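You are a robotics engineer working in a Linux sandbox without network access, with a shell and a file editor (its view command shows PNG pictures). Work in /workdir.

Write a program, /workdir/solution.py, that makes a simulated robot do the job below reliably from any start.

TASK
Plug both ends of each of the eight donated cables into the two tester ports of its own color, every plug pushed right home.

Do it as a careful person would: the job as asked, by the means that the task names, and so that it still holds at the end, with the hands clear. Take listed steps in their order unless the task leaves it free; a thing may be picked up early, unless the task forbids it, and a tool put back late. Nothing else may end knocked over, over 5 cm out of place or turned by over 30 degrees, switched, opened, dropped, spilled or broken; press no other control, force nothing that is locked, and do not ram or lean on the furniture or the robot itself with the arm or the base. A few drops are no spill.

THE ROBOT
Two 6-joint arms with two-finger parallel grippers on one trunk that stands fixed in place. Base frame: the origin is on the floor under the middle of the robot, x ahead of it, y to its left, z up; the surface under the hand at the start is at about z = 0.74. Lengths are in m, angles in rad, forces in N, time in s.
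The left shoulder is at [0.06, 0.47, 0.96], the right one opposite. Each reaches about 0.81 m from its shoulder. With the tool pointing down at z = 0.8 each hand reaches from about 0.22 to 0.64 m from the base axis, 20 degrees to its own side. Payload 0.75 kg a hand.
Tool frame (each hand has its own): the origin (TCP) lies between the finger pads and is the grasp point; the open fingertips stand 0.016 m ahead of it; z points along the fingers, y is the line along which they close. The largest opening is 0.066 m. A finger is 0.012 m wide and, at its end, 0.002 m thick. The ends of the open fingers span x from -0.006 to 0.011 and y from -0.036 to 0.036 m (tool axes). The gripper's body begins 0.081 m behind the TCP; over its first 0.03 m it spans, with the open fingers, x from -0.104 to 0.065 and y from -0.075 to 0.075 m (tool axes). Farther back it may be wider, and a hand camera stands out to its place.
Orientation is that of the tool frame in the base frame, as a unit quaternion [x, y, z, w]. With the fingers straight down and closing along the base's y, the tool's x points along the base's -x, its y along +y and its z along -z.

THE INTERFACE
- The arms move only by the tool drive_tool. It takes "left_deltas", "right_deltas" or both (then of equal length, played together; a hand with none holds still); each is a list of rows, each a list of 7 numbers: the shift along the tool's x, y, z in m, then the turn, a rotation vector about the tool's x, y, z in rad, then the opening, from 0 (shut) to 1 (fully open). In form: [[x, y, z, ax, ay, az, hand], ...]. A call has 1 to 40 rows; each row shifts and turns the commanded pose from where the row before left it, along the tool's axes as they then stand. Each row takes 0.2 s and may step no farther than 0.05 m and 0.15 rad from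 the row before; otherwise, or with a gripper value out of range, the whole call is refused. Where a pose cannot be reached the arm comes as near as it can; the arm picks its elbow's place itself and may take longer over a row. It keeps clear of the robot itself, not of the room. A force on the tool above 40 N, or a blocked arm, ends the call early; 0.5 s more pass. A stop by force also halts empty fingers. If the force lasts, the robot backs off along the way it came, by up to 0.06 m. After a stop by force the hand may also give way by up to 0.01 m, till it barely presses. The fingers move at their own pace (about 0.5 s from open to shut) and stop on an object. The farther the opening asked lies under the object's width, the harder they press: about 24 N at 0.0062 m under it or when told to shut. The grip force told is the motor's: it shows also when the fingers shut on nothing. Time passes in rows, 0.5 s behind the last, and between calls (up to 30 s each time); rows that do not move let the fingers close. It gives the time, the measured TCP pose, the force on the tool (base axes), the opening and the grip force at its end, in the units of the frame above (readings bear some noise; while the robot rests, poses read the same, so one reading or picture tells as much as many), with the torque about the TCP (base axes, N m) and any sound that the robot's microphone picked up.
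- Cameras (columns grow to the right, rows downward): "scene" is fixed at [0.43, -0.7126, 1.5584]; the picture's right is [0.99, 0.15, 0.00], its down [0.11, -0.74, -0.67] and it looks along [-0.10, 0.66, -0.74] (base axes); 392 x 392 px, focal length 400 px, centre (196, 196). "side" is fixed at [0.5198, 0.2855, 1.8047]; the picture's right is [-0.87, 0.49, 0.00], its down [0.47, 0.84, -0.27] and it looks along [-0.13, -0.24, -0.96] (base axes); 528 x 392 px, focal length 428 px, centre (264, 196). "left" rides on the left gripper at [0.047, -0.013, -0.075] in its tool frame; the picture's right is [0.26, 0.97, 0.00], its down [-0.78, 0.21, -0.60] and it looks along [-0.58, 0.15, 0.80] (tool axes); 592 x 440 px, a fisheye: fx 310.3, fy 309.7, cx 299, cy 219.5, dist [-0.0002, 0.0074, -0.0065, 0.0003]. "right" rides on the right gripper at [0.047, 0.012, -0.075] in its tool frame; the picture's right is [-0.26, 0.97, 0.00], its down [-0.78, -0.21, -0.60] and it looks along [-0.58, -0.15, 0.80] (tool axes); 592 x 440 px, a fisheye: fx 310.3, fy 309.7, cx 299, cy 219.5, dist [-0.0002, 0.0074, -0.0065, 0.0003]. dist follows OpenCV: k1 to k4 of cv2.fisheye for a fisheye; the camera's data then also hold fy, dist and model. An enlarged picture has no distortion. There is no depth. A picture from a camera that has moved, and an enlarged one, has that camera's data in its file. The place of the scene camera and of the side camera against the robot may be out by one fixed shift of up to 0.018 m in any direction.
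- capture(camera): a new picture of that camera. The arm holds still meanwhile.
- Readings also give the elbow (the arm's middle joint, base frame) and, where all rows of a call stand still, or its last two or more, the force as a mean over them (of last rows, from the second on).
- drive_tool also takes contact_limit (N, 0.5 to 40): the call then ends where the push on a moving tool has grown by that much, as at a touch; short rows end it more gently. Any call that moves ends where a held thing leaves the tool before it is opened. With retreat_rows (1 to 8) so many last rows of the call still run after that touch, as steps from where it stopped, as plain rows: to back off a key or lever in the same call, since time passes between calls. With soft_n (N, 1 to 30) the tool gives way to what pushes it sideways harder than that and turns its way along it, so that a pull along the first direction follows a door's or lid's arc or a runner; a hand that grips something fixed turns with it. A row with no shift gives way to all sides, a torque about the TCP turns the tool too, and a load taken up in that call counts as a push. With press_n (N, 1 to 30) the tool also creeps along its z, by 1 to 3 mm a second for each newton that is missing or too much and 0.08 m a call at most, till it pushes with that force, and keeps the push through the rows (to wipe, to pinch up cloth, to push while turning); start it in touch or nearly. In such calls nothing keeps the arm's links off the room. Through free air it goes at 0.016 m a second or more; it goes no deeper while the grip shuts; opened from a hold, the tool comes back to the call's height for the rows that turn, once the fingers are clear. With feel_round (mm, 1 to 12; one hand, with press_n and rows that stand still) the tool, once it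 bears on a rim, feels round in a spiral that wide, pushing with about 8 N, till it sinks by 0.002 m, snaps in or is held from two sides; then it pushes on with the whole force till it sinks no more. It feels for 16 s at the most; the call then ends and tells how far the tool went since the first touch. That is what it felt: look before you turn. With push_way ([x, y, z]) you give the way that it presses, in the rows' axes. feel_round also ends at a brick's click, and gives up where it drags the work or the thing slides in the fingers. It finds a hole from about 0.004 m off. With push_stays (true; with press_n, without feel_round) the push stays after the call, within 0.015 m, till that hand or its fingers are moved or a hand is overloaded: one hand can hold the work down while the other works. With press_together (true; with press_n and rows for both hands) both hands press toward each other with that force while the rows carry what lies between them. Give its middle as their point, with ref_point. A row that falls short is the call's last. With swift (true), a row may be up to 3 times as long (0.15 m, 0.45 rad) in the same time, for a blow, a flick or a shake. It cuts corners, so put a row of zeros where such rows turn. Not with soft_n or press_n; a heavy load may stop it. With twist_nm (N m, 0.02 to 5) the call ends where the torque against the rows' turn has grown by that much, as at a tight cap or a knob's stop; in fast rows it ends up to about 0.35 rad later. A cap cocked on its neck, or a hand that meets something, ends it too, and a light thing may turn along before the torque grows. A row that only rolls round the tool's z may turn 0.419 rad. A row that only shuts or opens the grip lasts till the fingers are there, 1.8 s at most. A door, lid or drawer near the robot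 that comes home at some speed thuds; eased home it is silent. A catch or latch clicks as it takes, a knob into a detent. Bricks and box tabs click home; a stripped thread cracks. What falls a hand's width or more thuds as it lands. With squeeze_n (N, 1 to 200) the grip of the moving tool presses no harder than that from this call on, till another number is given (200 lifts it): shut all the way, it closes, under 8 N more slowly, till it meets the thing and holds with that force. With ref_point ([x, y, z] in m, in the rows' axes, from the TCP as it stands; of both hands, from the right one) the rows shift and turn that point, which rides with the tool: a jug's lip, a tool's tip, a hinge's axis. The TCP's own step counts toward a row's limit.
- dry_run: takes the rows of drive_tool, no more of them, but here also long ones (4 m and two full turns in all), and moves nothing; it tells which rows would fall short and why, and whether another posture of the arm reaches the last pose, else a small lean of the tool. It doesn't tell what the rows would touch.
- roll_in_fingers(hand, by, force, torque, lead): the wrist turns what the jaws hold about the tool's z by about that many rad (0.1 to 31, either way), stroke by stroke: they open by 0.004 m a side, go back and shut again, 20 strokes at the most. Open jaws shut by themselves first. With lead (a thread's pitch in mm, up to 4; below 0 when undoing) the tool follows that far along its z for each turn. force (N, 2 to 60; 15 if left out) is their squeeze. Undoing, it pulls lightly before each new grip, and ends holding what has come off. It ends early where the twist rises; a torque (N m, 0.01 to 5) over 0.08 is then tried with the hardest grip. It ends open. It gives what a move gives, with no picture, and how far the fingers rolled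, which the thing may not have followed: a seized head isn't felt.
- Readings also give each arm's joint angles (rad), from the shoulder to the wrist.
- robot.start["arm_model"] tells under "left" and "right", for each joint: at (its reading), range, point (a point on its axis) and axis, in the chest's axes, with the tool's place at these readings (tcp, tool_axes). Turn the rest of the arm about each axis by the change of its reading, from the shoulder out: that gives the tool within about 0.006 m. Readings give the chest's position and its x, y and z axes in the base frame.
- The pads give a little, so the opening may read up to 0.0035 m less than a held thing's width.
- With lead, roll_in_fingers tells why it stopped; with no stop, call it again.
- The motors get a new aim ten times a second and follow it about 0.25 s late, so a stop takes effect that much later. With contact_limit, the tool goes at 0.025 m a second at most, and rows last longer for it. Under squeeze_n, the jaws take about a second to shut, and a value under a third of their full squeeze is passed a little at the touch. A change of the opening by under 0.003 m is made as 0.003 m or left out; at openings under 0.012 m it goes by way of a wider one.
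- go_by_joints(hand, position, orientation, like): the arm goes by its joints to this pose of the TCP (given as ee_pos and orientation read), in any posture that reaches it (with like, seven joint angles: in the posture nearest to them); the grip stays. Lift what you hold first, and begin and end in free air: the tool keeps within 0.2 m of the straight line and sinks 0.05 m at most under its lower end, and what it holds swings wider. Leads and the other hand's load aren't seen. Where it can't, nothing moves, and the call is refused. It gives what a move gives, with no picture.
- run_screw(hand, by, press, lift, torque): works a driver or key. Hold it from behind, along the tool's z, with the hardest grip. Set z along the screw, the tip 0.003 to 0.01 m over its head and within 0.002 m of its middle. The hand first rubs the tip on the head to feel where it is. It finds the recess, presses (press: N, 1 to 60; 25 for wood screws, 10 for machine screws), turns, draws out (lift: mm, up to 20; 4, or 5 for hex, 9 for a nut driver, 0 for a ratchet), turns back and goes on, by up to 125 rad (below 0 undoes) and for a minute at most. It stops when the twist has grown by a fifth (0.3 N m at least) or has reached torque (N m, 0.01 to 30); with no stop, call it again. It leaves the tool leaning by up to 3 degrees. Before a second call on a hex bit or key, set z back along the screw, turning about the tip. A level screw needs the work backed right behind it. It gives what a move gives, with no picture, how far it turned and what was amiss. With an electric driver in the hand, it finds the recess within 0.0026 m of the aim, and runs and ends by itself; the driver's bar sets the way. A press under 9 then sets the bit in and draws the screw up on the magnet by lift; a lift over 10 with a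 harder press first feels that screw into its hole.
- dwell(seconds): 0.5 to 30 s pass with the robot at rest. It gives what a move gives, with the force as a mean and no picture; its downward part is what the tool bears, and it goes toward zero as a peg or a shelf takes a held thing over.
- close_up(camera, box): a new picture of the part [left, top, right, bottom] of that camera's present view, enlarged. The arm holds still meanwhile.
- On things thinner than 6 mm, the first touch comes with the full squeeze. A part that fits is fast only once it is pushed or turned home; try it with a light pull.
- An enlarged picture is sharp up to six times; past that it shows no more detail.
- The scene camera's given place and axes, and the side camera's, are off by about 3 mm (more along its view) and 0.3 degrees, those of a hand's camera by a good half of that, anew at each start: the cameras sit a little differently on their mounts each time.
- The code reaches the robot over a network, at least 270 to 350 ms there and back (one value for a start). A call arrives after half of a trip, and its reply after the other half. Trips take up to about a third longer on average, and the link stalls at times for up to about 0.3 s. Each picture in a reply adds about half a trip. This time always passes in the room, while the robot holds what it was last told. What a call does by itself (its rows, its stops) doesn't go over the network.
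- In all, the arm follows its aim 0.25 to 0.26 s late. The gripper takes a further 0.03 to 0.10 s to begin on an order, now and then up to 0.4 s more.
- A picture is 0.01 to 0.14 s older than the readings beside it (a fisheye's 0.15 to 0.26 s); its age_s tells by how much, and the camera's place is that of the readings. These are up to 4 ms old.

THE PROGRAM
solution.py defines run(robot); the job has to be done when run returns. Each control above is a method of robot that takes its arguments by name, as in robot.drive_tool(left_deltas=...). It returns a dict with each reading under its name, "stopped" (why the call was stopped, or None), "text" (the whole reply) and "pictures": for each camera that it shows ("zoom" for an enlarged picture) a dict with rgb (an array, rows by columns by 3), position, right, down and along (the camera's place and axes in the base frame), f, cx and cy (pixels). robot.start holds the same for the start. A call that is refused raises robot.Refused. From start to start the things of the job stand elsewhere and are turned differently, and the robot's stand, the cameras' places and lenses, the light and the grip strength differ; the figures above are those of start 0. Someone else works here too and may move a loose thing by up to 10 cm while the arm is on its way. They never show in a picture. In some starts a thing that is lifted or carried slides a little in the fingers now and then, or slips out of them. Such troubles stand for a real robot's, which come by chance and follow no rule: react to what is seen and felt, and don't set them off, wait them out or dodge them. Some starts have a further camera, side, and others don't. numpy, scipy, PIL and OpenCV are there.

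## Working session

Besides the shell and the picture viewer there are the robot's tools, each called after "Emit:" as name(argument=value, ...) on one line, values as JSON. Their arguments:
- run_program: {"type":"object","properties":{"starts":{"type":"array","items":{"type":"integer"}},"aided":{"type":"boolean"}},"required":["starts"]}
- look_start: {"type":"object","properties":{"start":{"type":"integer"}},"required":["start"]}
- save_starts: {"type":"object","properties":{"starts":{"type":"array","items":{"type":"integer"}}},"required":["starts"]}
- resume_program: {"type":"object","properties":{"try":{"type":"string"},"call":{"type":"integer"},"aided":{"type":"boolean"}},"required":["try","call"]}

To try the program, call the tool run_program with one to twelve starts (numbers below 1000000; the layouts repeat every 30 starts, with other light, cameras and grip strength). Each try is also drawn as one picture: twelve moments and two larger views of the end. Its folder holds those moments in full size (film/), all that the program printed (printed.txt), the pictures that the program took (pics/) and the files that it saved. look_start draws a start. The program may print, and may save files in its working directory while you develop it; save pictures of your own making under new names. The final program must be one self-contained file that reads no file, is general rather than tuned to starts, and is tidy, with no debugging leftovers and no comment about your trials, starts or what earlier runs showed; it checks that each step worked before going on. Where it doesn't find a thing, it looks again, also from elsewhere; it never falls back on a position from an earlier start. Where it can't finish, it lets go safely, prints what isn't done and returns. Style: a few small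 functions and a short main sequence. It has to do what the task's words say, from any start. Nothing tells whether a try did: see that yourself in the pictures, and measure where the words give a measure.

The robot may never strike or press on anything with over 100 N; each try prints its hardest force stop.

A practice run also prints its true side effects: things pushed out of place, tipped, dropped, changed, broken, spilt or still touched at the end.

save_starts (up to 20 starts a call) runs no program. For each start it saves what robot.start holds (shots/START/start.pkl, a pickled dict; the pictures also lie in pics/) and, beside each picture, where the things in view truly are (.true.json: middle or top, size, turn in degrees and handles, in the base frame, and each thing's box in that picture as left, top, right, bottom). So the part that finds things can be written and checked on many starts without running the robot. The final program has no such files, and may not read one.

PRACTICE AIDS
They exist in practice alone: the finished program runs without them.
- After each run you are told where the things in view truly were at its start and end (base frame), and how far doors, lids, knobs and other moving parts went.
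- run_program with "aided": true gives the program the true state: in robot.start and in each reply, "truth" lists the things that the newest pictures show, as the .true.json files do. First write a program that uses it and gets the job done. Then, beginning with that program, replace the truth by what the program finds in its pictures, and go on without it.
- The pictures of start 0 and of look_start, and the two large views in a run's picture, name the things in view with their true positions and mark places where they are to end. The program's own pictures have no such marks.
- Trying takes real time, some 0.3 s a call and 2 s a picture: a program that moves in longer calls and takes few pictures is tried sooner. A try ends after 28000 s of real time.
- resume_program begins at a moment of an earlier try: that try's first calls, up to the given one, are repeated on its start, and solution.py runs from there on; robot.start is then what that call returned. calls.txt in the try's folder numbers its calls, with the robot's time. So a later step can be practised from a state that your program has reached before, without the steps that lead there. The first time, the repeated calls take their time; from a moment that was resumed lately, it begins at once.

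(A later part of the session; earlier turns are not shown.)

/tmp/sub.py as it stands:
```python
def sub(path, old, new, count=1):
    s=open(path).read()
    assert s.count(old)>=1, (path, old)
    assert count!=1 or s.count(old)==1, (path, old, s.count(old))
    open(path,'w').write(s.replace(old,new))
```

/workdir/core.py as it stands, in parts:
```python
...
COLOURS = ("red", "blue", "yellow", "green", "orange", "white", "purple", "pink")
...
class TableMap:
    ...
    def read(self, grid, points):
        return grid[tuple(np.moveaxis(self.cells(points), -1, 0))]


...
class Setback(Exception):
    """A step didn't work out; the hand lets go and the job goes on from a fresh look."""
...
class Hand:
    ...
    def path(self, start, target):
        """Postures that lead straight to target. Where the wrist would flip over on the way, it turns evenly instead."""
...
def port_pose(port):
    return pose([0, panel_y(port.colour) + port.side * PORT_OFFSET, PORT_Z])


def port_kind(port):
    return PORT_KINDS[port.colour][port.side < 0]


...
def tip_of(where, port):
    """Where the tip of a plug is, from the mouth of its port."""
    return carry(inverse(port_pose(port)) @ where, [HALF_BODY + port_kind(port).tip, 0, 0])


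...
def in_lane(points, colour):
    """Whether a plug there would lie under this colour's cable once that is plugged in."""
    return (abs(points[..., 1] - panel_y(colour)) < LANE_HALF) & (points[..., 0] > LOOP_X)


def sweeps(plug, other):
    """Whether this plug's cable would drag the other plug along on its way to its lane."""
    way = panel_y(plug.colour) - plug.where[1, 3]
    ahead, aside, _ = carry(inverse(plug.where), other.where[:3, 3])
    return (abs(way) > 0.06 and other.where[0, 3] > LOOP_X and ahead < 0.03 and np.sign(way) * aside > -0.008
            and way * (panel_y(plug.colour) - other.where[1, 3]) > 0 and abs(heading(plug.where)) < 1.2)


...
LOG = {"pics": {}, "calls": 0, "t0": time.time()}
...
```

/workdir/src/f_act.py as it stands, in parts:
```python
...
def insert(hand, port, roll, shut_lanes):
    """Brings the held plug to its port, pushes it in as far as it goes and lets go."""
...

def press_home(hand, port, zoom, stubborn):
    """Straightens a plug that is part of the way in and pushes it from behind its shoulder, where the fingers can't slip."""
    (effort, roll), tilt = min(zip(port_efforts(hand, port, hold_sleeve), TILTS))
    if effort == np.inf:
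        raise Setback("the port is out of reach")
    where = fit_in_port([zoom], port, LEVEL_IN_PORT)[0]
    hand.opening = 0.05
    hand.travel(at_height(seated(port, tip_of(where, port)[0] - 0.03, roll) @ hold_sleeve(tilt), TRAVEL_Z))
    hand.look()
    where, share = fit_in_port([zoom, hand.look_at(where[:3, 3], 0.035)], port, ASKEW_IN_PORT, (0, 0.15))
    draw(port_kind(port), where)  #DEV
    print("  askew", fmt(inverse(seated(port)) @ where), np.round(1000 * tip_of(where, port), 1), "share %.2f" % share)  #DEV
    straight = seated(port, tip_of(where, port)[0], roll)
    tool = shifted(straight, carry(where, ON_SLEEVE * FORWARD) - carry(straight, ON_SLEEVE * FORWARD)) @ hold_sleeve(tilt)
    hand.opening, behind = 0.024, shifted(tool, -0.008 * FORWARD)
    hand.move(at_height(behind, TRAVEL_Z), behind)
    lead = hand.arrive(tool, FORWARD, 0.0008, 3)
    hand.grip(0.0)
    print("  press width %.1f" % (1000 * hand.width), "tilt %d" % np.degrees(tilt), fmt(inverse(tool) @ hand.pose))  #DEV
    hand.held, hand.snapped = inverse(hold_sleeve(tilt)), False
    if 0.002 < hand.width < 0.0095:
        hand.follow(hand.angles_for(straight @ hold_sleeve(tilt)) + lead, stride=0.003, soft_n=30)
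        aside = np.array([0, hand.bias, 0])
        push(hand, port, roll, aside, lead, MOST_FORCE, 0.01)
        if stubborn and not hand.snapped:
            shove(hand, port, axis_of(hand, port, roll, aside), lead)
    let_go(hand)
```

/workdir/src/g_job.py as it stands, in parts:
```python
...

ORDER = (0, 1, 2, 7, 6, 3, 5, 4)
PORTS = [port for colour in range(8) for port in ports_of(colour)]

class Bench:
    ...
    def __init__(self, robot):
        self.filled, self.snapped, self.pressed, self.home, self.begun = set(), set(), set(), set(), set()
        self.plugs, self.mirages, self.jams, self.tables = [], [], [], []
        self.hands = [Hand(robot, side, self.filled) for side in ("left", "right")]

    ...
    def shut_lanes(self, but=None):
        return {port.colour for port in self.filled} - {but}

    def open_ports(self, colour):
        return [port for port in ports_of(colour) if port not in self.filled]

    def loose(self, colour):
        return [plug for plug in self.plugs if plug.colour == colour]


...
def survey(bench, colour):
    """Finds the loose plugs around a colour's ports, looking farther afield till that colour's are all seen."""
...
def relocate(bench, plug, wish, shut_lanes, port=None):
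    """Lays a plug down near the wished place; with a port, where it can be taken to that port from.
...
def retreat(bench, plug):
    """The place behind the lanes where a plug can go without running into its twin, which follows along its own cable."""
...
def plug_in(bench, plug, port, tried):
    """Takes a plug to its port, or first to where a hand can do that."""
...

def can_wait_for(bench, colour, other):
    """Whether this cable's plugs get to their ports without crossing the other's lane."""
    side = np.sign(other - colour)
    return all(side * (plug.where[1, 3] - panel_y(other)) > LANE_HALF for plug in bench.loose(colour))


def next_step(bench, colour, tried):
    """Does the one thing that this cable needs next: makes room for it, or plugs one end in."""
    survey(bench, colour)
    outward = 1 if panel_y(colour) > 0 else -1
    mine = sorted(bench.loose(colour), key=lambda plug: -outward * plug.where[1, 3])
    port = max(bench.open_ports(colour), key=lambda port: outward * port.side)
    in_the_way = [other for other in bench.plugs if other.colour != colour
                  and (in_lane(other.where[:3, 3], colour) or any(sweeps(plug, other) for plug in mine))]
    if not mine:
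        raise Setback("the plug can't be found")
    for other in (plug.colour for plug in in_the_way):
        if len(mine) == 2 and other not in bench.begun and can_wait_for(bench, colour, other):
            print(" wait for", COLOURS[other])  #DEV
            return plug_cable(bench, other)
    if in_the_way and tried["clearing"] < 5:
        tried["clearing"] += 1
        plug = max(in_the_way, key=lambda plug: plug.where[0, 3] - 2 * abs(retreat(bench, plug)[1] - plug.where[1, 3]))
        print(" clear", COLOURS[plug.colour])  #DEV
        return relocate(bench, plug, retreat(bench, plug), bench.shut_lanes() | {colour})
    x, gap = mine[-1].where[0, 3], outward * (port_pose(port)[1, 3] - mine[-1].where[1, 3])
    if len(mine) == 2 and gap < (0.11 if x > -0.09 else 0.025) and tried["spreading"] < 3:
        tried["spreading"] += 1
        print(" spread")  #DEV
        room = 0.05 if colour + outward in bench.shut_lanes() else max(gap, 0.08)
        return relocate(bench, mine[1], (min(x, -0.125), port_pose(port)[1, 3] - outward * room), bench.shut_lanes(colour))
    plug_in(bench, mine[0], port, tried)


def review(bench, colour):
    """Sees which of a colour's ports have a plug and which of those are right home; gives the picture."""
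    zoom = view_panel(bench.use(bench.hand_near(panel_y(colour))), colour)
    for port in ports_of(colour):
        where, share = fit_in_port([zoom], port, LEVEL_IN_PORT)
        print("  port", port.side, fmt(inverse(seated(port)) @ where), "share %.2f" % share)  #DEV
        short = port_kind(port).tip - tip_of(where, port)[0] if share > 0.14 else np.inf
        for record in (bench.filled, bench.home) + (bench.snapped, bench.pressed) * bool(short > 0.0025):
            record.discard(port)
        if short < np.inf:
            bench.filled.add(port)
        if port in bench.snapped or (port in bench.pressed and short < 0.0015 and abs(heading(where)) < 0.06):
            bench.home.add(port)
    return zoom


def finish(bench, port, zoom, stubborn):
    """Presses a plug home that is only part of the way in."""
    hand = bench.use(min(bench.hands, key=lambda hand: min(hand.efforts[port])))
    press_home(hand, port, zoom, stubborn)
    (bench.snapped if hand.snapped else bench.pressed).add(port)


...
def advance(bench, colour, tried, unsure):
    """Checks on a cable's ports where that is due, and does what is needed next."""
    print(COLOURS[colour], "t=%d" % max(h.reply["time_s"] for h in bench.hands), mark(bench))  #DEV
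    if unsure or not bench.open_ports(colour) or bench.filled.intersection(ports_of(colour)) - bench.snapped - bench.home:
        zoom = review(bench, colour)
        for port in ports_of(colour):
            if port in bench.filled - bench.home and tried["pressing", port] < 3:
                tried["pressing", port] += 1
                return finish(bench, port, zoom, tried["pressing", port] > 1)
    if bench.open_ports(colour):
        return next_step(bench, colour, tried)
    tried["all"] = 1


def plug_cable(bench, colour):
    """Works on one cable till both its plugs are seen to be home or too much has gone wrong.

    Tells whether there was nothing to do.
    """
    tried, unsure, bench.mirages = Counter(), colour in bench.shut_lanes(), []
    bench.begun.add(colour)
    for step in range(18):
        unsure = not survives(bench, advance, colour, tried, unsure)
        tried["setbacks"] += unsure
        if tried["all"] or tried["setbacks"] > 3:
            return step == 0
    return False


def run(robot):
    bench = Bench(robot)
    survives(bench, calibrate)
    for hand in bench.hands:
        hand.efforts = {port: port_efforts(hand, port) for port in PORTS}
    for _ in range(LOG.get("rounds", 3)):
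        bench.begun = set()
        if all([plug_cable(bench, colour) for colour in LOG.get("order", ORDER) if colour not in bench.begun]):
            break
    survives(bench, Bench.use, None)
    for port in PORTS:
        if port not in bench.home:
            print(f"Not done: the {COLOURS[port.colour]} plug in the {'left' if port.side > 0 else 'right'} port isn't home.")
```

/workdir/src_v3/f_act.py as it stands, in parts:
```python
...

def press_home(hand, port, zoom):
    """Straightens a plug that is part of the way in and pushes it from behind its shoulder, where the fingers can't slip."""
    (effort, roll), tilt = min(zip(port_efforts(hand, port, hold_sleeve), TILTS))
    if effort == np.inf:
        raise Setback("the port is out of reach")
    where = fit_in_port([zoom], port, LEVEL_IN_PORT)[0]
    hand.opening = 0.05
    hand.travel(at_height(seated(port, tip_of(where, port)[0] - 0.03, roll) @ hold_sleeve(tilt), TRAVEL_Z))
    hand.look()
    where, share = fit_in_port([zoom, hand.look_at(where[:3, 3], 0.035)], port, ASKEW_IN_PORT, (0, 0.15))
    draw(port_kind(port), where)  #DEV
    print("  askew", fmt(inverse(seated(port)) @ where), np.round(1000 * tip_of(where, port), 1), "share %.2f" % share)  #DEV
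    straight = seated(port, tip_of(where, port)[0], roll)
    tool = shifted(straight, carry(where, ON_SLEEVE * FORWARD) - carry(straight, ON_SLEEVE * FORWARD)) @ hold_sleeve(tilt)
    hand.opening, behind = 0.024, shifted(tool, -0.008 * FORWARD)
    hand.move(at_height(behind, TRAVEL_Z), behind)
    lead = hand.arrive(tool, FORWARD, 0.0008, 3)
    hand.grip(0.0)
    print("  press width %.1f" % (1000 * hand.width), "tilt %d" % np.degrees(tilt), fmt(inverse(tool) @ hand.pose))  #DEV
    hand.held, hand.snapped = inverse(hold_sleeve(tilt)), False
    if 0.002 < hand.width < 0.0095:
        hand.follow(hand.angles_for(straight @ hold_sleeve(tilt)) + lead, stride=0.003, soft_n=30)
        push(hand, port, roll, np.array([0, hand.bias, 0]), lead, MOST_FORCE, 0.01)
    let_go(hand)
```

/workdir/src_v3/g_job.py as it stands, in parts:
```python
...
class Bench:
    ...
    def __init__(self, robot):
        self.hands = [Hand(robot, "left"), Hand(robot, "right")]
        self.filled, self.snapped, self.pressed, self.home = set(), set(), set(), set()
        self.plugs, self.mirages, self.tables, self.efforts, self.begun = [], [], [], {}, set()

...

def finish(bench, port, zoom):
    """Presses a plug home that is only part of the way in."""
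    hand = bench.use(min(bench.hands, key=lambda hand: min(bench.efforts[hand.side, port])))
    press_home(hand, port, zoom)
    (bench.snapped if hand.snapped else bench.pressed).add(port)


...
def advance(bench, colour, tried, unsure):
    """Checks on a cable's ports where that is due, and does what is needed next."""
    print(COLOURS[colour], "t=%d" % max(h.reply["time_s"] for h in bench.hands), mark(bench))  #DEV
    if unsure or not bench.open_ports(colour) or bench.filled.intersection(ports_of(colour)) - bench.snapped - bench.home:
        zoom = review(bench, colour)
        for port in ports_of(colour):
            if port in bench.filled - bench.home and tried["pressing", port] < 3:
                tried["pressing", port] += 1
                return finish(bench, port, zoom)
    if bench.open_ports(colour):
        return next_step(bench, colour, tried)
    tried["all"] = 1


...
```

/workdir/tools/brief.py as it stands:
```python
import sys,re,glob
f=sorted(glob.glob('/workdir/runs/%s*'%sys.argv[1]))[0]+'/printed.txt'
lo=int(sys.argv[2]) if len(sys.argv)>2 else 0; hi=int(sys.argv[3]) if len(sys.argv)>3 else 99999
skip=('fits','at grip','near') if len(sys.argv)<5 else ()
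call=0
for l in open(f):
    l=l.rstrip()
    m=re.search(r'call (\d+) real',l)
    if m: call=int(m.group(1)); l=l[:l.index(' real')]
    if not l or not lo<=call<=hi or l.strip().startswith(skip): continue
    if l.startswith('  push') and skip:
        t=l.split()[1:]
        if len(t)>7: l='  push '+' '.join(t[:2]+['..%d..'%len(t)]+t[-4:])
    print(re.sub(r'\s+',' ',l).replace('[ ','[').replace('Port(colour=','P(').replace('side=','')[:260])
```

View /workdir/v/a.png

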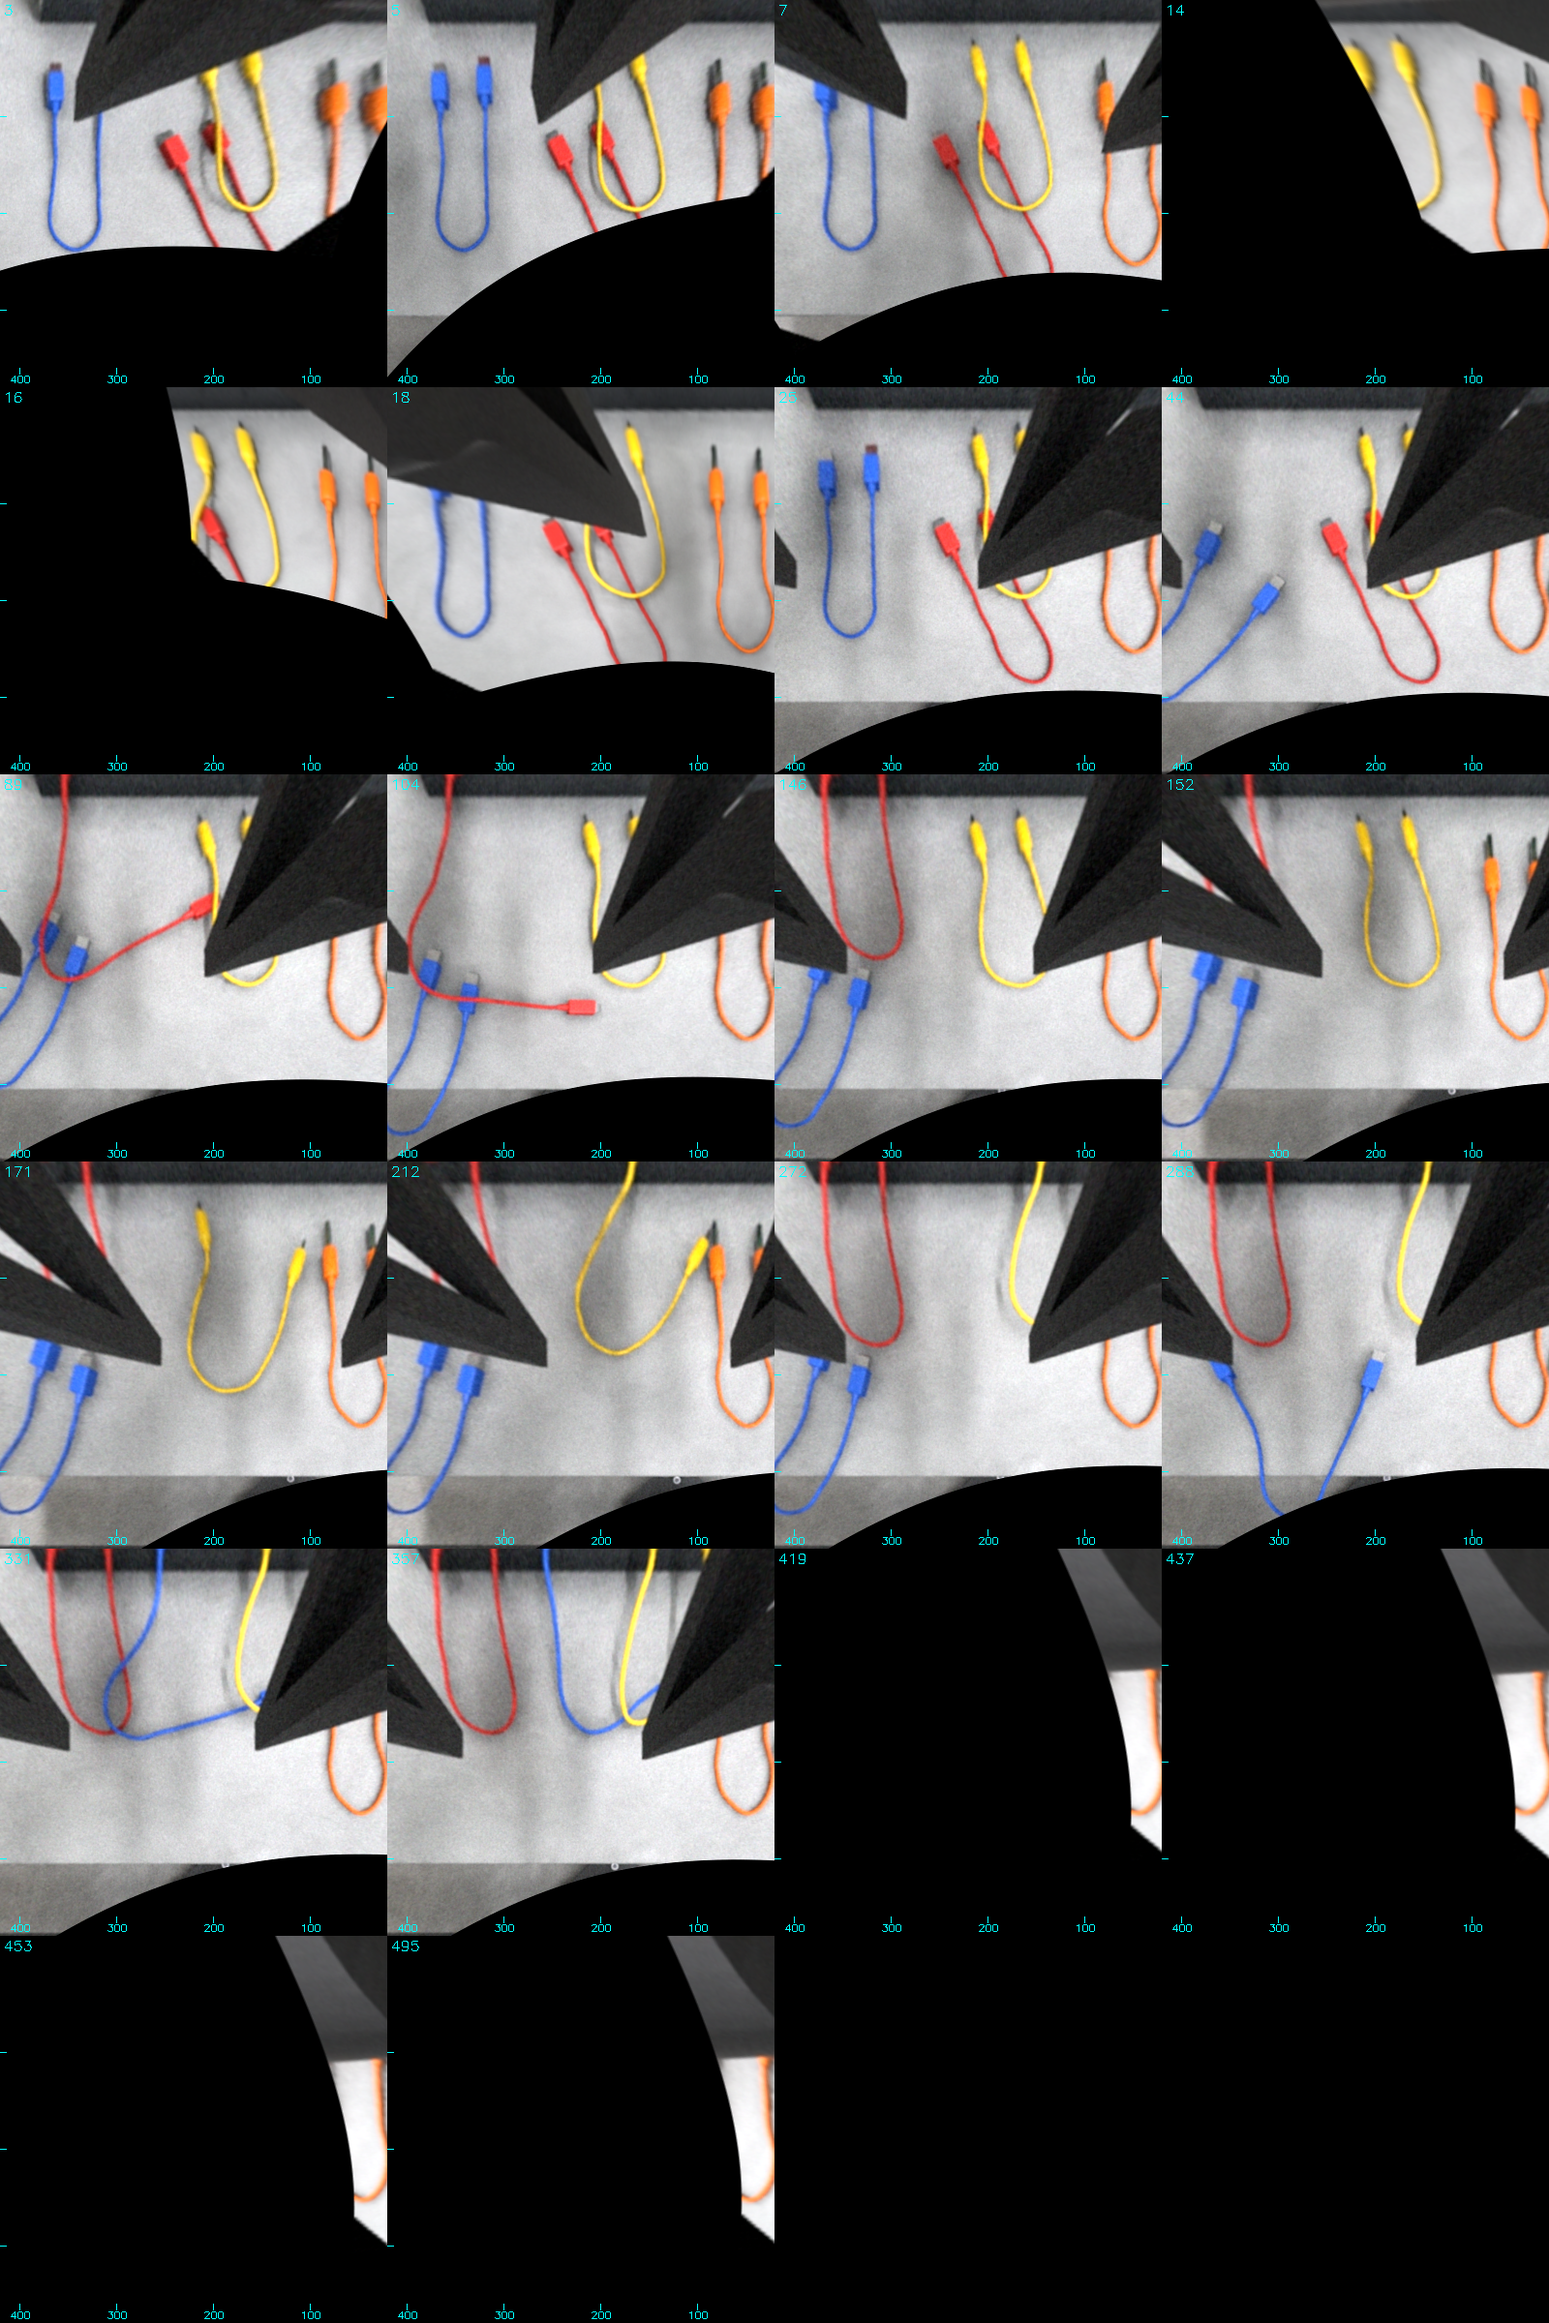

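```bash
cd /workdir && python3 tools/brief.py 027_start31 880 1250 | grep -v "measure\|width" | cut -c1-200 | head -50; for s in 34 40 41 43 44 45; do echo $s; grep -A3 -B3 "^  askew" runs/027_start$s/printed.txt | grep -v "press width" | sed 's/  */ /g' | awk '{ if (length($0)>170) print substr($0,1,60) " ... " substr($0,length($0)-90); else print }'; done
```

```text
orange t=1426 call 903
 survey 2 ora(-200 73 97)
 inspect large jack [-202. 69.2 7.4 -0. -0. 100. ] share 0.94
 insert P(4, 1) left effort 34 tilt 25 roll -24
 push -0.1,0.3,0.4@0/10 1.7,0.7,0.6@0/11 ..29.. 25.0,-0.3,0.3@21/32 26.4,-0.1,0.3@20/36 27.6,-0.2,-0.0@20/37 no
orange t=1526 call 959
 port 1 [-9.7 -0.3 0.4 0. 0.1 0.8] share 0.29
 port -1 [0.4 0. 0.3 0. 0. 0.5] share 0.28
 askew [-9.2 -0.2 -0.2 -0.3 -0.6 0.8] [20.8 0.4 0.2] share 0.23
 missed by 8 968
orange t=1578 call 987
 port 1 [-9.2 0.7 0.4 -0. 0.1 -1.5] share 0.30
 port -1 [0.4 0.2 0.3 0. 0.1 0.2] share 0.28
 askew [-8.7 0.8 -0.3 0.2 0.9 -2. ] [21.3 -0.8 -1. ] share 0.26
orange t=1629 call 1014
 port 1 [-7.7 0.4 0.5 -0. 0.1 -0.6] share 0.31
 port -1 [0.3 0.2 0.3 0. 0.1 0.3] share 0.28
 askew [-7. 0.5 -0.3 -0.4 0.1 0. ] [23. 0.5 -0.4] share 0.27
orange t=1679 call 1040
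 port 1 [-7.2 0.4 0.5 -0. 0.1 -0.8] share 0.31
 port -1 [0.4 0.1 0.3 0. 0. 0.3] share 0.28
red t=1687 call 1044
 port 1 [-0.5 0.1 -0. 0. 0. 0.3] share 0.29
 port -1 [-1. 0.1 -0.1 -0. -0. -0.2] share 0.28
blue t=1695 call 1048
 port 1 [0.1 0.4 -0. 0. -0. -0.8] share 0.28
 port -1 [-0.6 0.2 -0.2 -0. -0. 0.1] share 0.30
yellow t=1698 call 1051
 port 1 [0.3 0.4 0.3 -0. 0. -0.9] share 0.25
 port -1 [0.8 0.2 0.3 0. 0.1 -1.3] share 0.27
pink t=1701 call 1054
 missed by 9 1056
 port 1 [0.2 0.4 0.1 -0. 0. -0.7] share 0.29
 port -1 [-1.2 0.4 0.3 0. 0.1 -1.1] share 0.28
purple t=1707 call 1058
 port 1 [-0.5 -0. 0.3 0. 0.1 -0.6] share 0.28
 port -1 [-0.3 0.1 0.2 -0. 0. -0.1] share 0.28
white t=1710 call 1061
 port 1 [0. 0.5 0.1 -0. 0. -1.8] share 0.30
 port -1 [0.2 0.4 -0.1 -0. -0. -0.5] share 0.23
green t=1713 call 1064
 port 1 [-0.4 0.4 -0.1 -0. -0. -0.1] share 0.32
 port -1 [0.4 0.5 -0.2 -0. -0. -0.1] share 0.39
orange t=1722 call 1068
 port 1 [-7.2 0.4 0.4 -0. 0.1 -0.7] share 0.30
 port -1 [0.2 -0.1 0.3 0. 0.1 -0.9] share 0.28
 askew [-7.3 0.6 -0. 0.1 3.5 -0.1] [22.7 0.4 -2.7] share 0.26
orange t=1777 call 1097
 missed by 8 1099
 port 1 [-5.4 0.3 0.4 -0. 0.1 -0.5] share 0.31
34
purple t=860 call 536 real 997
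 port 1 [0. 0. 0. 0. 0. 0.] share 0.00
 port -1 [-2.2 -0. 0.1 -0. 0. 2. ] share 0.28
 askew [-4.9 0.1 1.4 -0.4 8. -1.4] [ 4.9 -0.5 -1.9] share 0.28
 push 5.6,0.5,-0.1@0/13 5.7,0.5,-0.6@1/15 5.7,0.7,-0.7@3/16  ... -1.9@18/29 7.1,1.9,-1.8@20/28 7.4,1.8,-1.8@22/34 7.8,1.7,-1.3@23/31 11.8,1.2,0.7@25/29 SNAP
purple t=903 call 564 real 1038
40
purple t=1050 call 633 real 1215
 port 1 [-4. 0. 0.2 -0. 0. 0. ] share 0.28
 port -1 [-1.1 0.3 0.1 -0. 0. -0.6] share 0.28
 askew [-4.4 0. 0.3 -0.3 3. 0.2] [ 5.5 0.1 -0.9] share 0.30
 push 5.9,0.1,-0.5@0/14 6.1,-0.1,-0.9@2/15 6.2,-0.1,-1.0@4/1 ... -1.6@12/20 6.9,0.8,-1.7@14/24 8.5,0.1,-0.9@16/25 8.6,0.3,-0.9@16/30 11.2,0.1,0.5@18/27 SNAP
purple t=1089 call 659 real 1248
41
purple t=911 call 566 real 1038
 port 1 [0. 0. 0. 0. 0. 0.] share 0.00
 port -1 [-4.5 0.4 -0. -0. 0. -0.6] share 0.28
 askew [-4.6 0.4 -0.1 -0.3 2.1 -1. ] [ 5.4 -0. -1. ] share 0.28
 push 5.6,0.7,0.5@0/9 5.7,0.8,-0.9@2/15 5.9,0.7,-1.0@4/15 5. ... -1.6@18/28 6.8,1.2,-1.6@21/27 7.3,1.0,-1.2@22/28 7.9,0.7,-1.0@24/36 11.9,0.2,0.9@25/33 SNAP
purple t=953 call 594 real 1080
43
yellow t=542 call 331 real 591
 port 1 [-0.5 0.3 0.2 -0. 0. -0.7] share 0.26
 port -1 [-5. 0.2 0.2 0. 0. -0.1] share 0.28
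 askew [-4.2 0.1 -0.7 0.2 -0.9 -0.2] [ 9.8 -0.1 -0.3] share 0.18
 push 9.7,-0.8,-2.3@0/10 9.7,-0.8,-2.3@2/7 9.8,-0.5,-2.3@4/7 ... /18 10.3,-0.0,-1.8@17/21 10.5,-0.4,-2.0@19/19 10.7,-0.2,-2.0@21/23 14.6,1.4,-0.7@23/21 SNAP
yellow t=587 call 357 real 636
44
orange t=1781 call 1049 real 2082
 port 1 [0. 0. 0. 0. 0. 0.] share 0.00
 port -1 [-10.3 0.5 0.3 -0. 0.1 -1. ] share 0.29
 askew [-9.7 0.4 -0.4 0.2 -0.3 -0.2] [20.3 0.2 -0.2] share 0.31
 push 20.2,-0.3,-1.3@0/8 20.3,-0.0,-1.1@2/11 20.3,-0.0,-1.2@ ... .3@19/27 20.7,0.6,-1.4@21/33 20.6,0.2,-1.4@23/34 20.9,0.3,-1.2@26/31 21.1,0.3,-1.1@28/36 no
orange t=1829 call 1078 real 2155
 port 1 [0. 0. 0. 0. 0. 0.] share 0.00
 port -1 [-2.2 -0.2 0.3 0. 0.1 1.4] share 0.29
 askew [-3. -0.1 0.8 0.2 0.5 0.7] [27. 0.4 0.4] share 0.26
 push 26.7,-0.3,0.1@0/13 26.8,-0.3,-0.3@2/15 26.7,-0.2,-0.4@ ... 17/25 27.2,0.0,-0.4@19/28 27.4,0.1,-0.2@22/32 27.5,-0.0,-0.2@24/34 30.7,-0.8,0.4@26/31 SNAP
orange t=1873 call 1105 real 2235
45
yellow t=332 call 209 real 368
 port 1 [-4.5 0.2 0.2 0. 0. -0. ] share 0.26
 port -1 [0. 0. 0. 0. 0. 0.] share 0.00
 askew [-5. 0.2 0.3 0.3 0.7 0.2] [ 9. 0.3 -0. ] share 0.26
 push 8.6,-0.3,0.3@0/12 8.8,-0.2,-0.0@2/10 8.8,-0.4,-0.1@4/1 ... 6/22 10.9,-0.6,-0.3@17/29 11.3,-0.4,-0.5@19/31 13.0,-0.0,-0.1@20/29 15.9,0.2,0.4@20/28 SNAP
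yellow t=375 call 237 real 413
--
orange t=1476 call 926 real 1582
 port 1 [0. 0. 0. 0. 0. 0.] share 0.00
 port -1 [-5.1 -0.1 0.4 0. 0.1 0.7] share 0.32
 askew [-5.1 -0.1 0.1 0.3 2.3 0.4] [24.8 0.2 -1.7] share 0.27
 push 23.0,0.7,-1.3@0/13 23.0,0.9,-1.4@2/16 23.0,0.7,-1.5@4/ ... @15/21 23.6,1.0,-1.8@17/21 26.8,0.3,-0.5@19/18 27.3,0.1,-0.5@16/26 28.4,0.4,-0.5@18/24 SNAP
orange t=1521 call 953 real 1625
```

```bash
cd /workdir && python3 - <<'EOF'
import sys,re; sys.path.insert(0,'/tmp')
from sub import sub
A='src/f_act.py'
sub(A,"def press_home(hand, port, zoom, stubborn):","def press_home(hand, port, zoom):")
sub(A,"if stubborn and not hand.snapped:","if not hand.snapped and tip_of(where, port)[0] < port_kind(port).tip - 0.002:")
J='src/g_job.py'
sub(J,"ORDER = (0, 1, 2, 7, 6, 3, 5, 4)\n","")
sub(J,"self.filled, self.snapped, self.pressed, self.home, self.begun = set(), set(), set(), set(), set()","self.filled, self.snapped, self.pressed, self.home = set(), set(), set(), set()")
s=open(J).read()
a=s.index("def can_wait_for"); b=s.index("def review(")
s=s[:a]+'''def next_step(bench, colour, tried):
    """Does the one thing that this cable needs next: makes room for it, or plugs one end in, the left one first."""
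    survey(bench, colour)
    mine, port = sorted(bench.loose(colour), key=lambda plug: -plug.where[1, 3]), bench.open_ports(colour)[0]
    if not mine:
        raise Setback("the plug can't be found")
    in_the_way = [other for other in bench.plugs if other.colour != colour
                  and (in_lane(other.where[:3, 3], colour) or any(sweeps(plug, other) for plug in mine))]
    if in_the_way and tried["clearing"] < 6:
        tried["clearing"] += 1
        plug = max(in_the_way, key=lambda plug: plug.where[0, 3] - 2 * abs(retreat(bench, plug)[1] - plug.where[1, 3]))
        print(" clear", COLOURS[plug.colour])  #DEV
        return relocate(bench, plug, retreat(bench, plug), bench.shut_lanes() | {colour})
    x, gap = mine[-1].where[0, 3], port_pose(port)[1, 3] - mine[-1].where[1, 3]
    if len(mine) == 2 and gap < (0.11 if x > -0.09 else 0.025) and tried["spreading"] < 3:
        tried["spreading"] += 1
        print(" spread")  #DEV
        return relocate(bench, mine[1], (min(x, -0.125), port_pose(port)[1, 3] - max(gap, 0.08)), bench.shut_lanes(colour))
    plug_in(bench, mine[0], port, tried)


'''+s[b:]
open(J,'w').write(s)
sub(J,"def finish(bench, port, zoom, stubborn):","def finish(bench, port, zoom):")
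sub(J,"press_home(hand, port, zoom, stubborn)","press_home(hand, port, zoom)")
sub(J,'return finish(bench, port, zoom, tried["pressing", port] > 1)',"return finish(bench, port, zoom)")
sub(J,"    bench.begun.add(colour)\n","")
sub(J,'''        bench.begun = set()
        if all([plug_cable(bench, colour) for colour in LOG.get("order", ORDER) if colour not in bench.begun]):
''','''        if all([plug_cable(bench, colour) for colour in LOG.get("order", range(8))]):
''')
sub(J,'''def run(robot):
''','''def run(robot):
    """Fills the ports from left to right, so that cables which are hooked together never span a lane that is still to do."""
''')
EOF
bash tools/go.sh; cp -r src src_v4
```

```text
import sys; sys.path[:0]=['/workdir/frozen']
from core_01013151 import *
```

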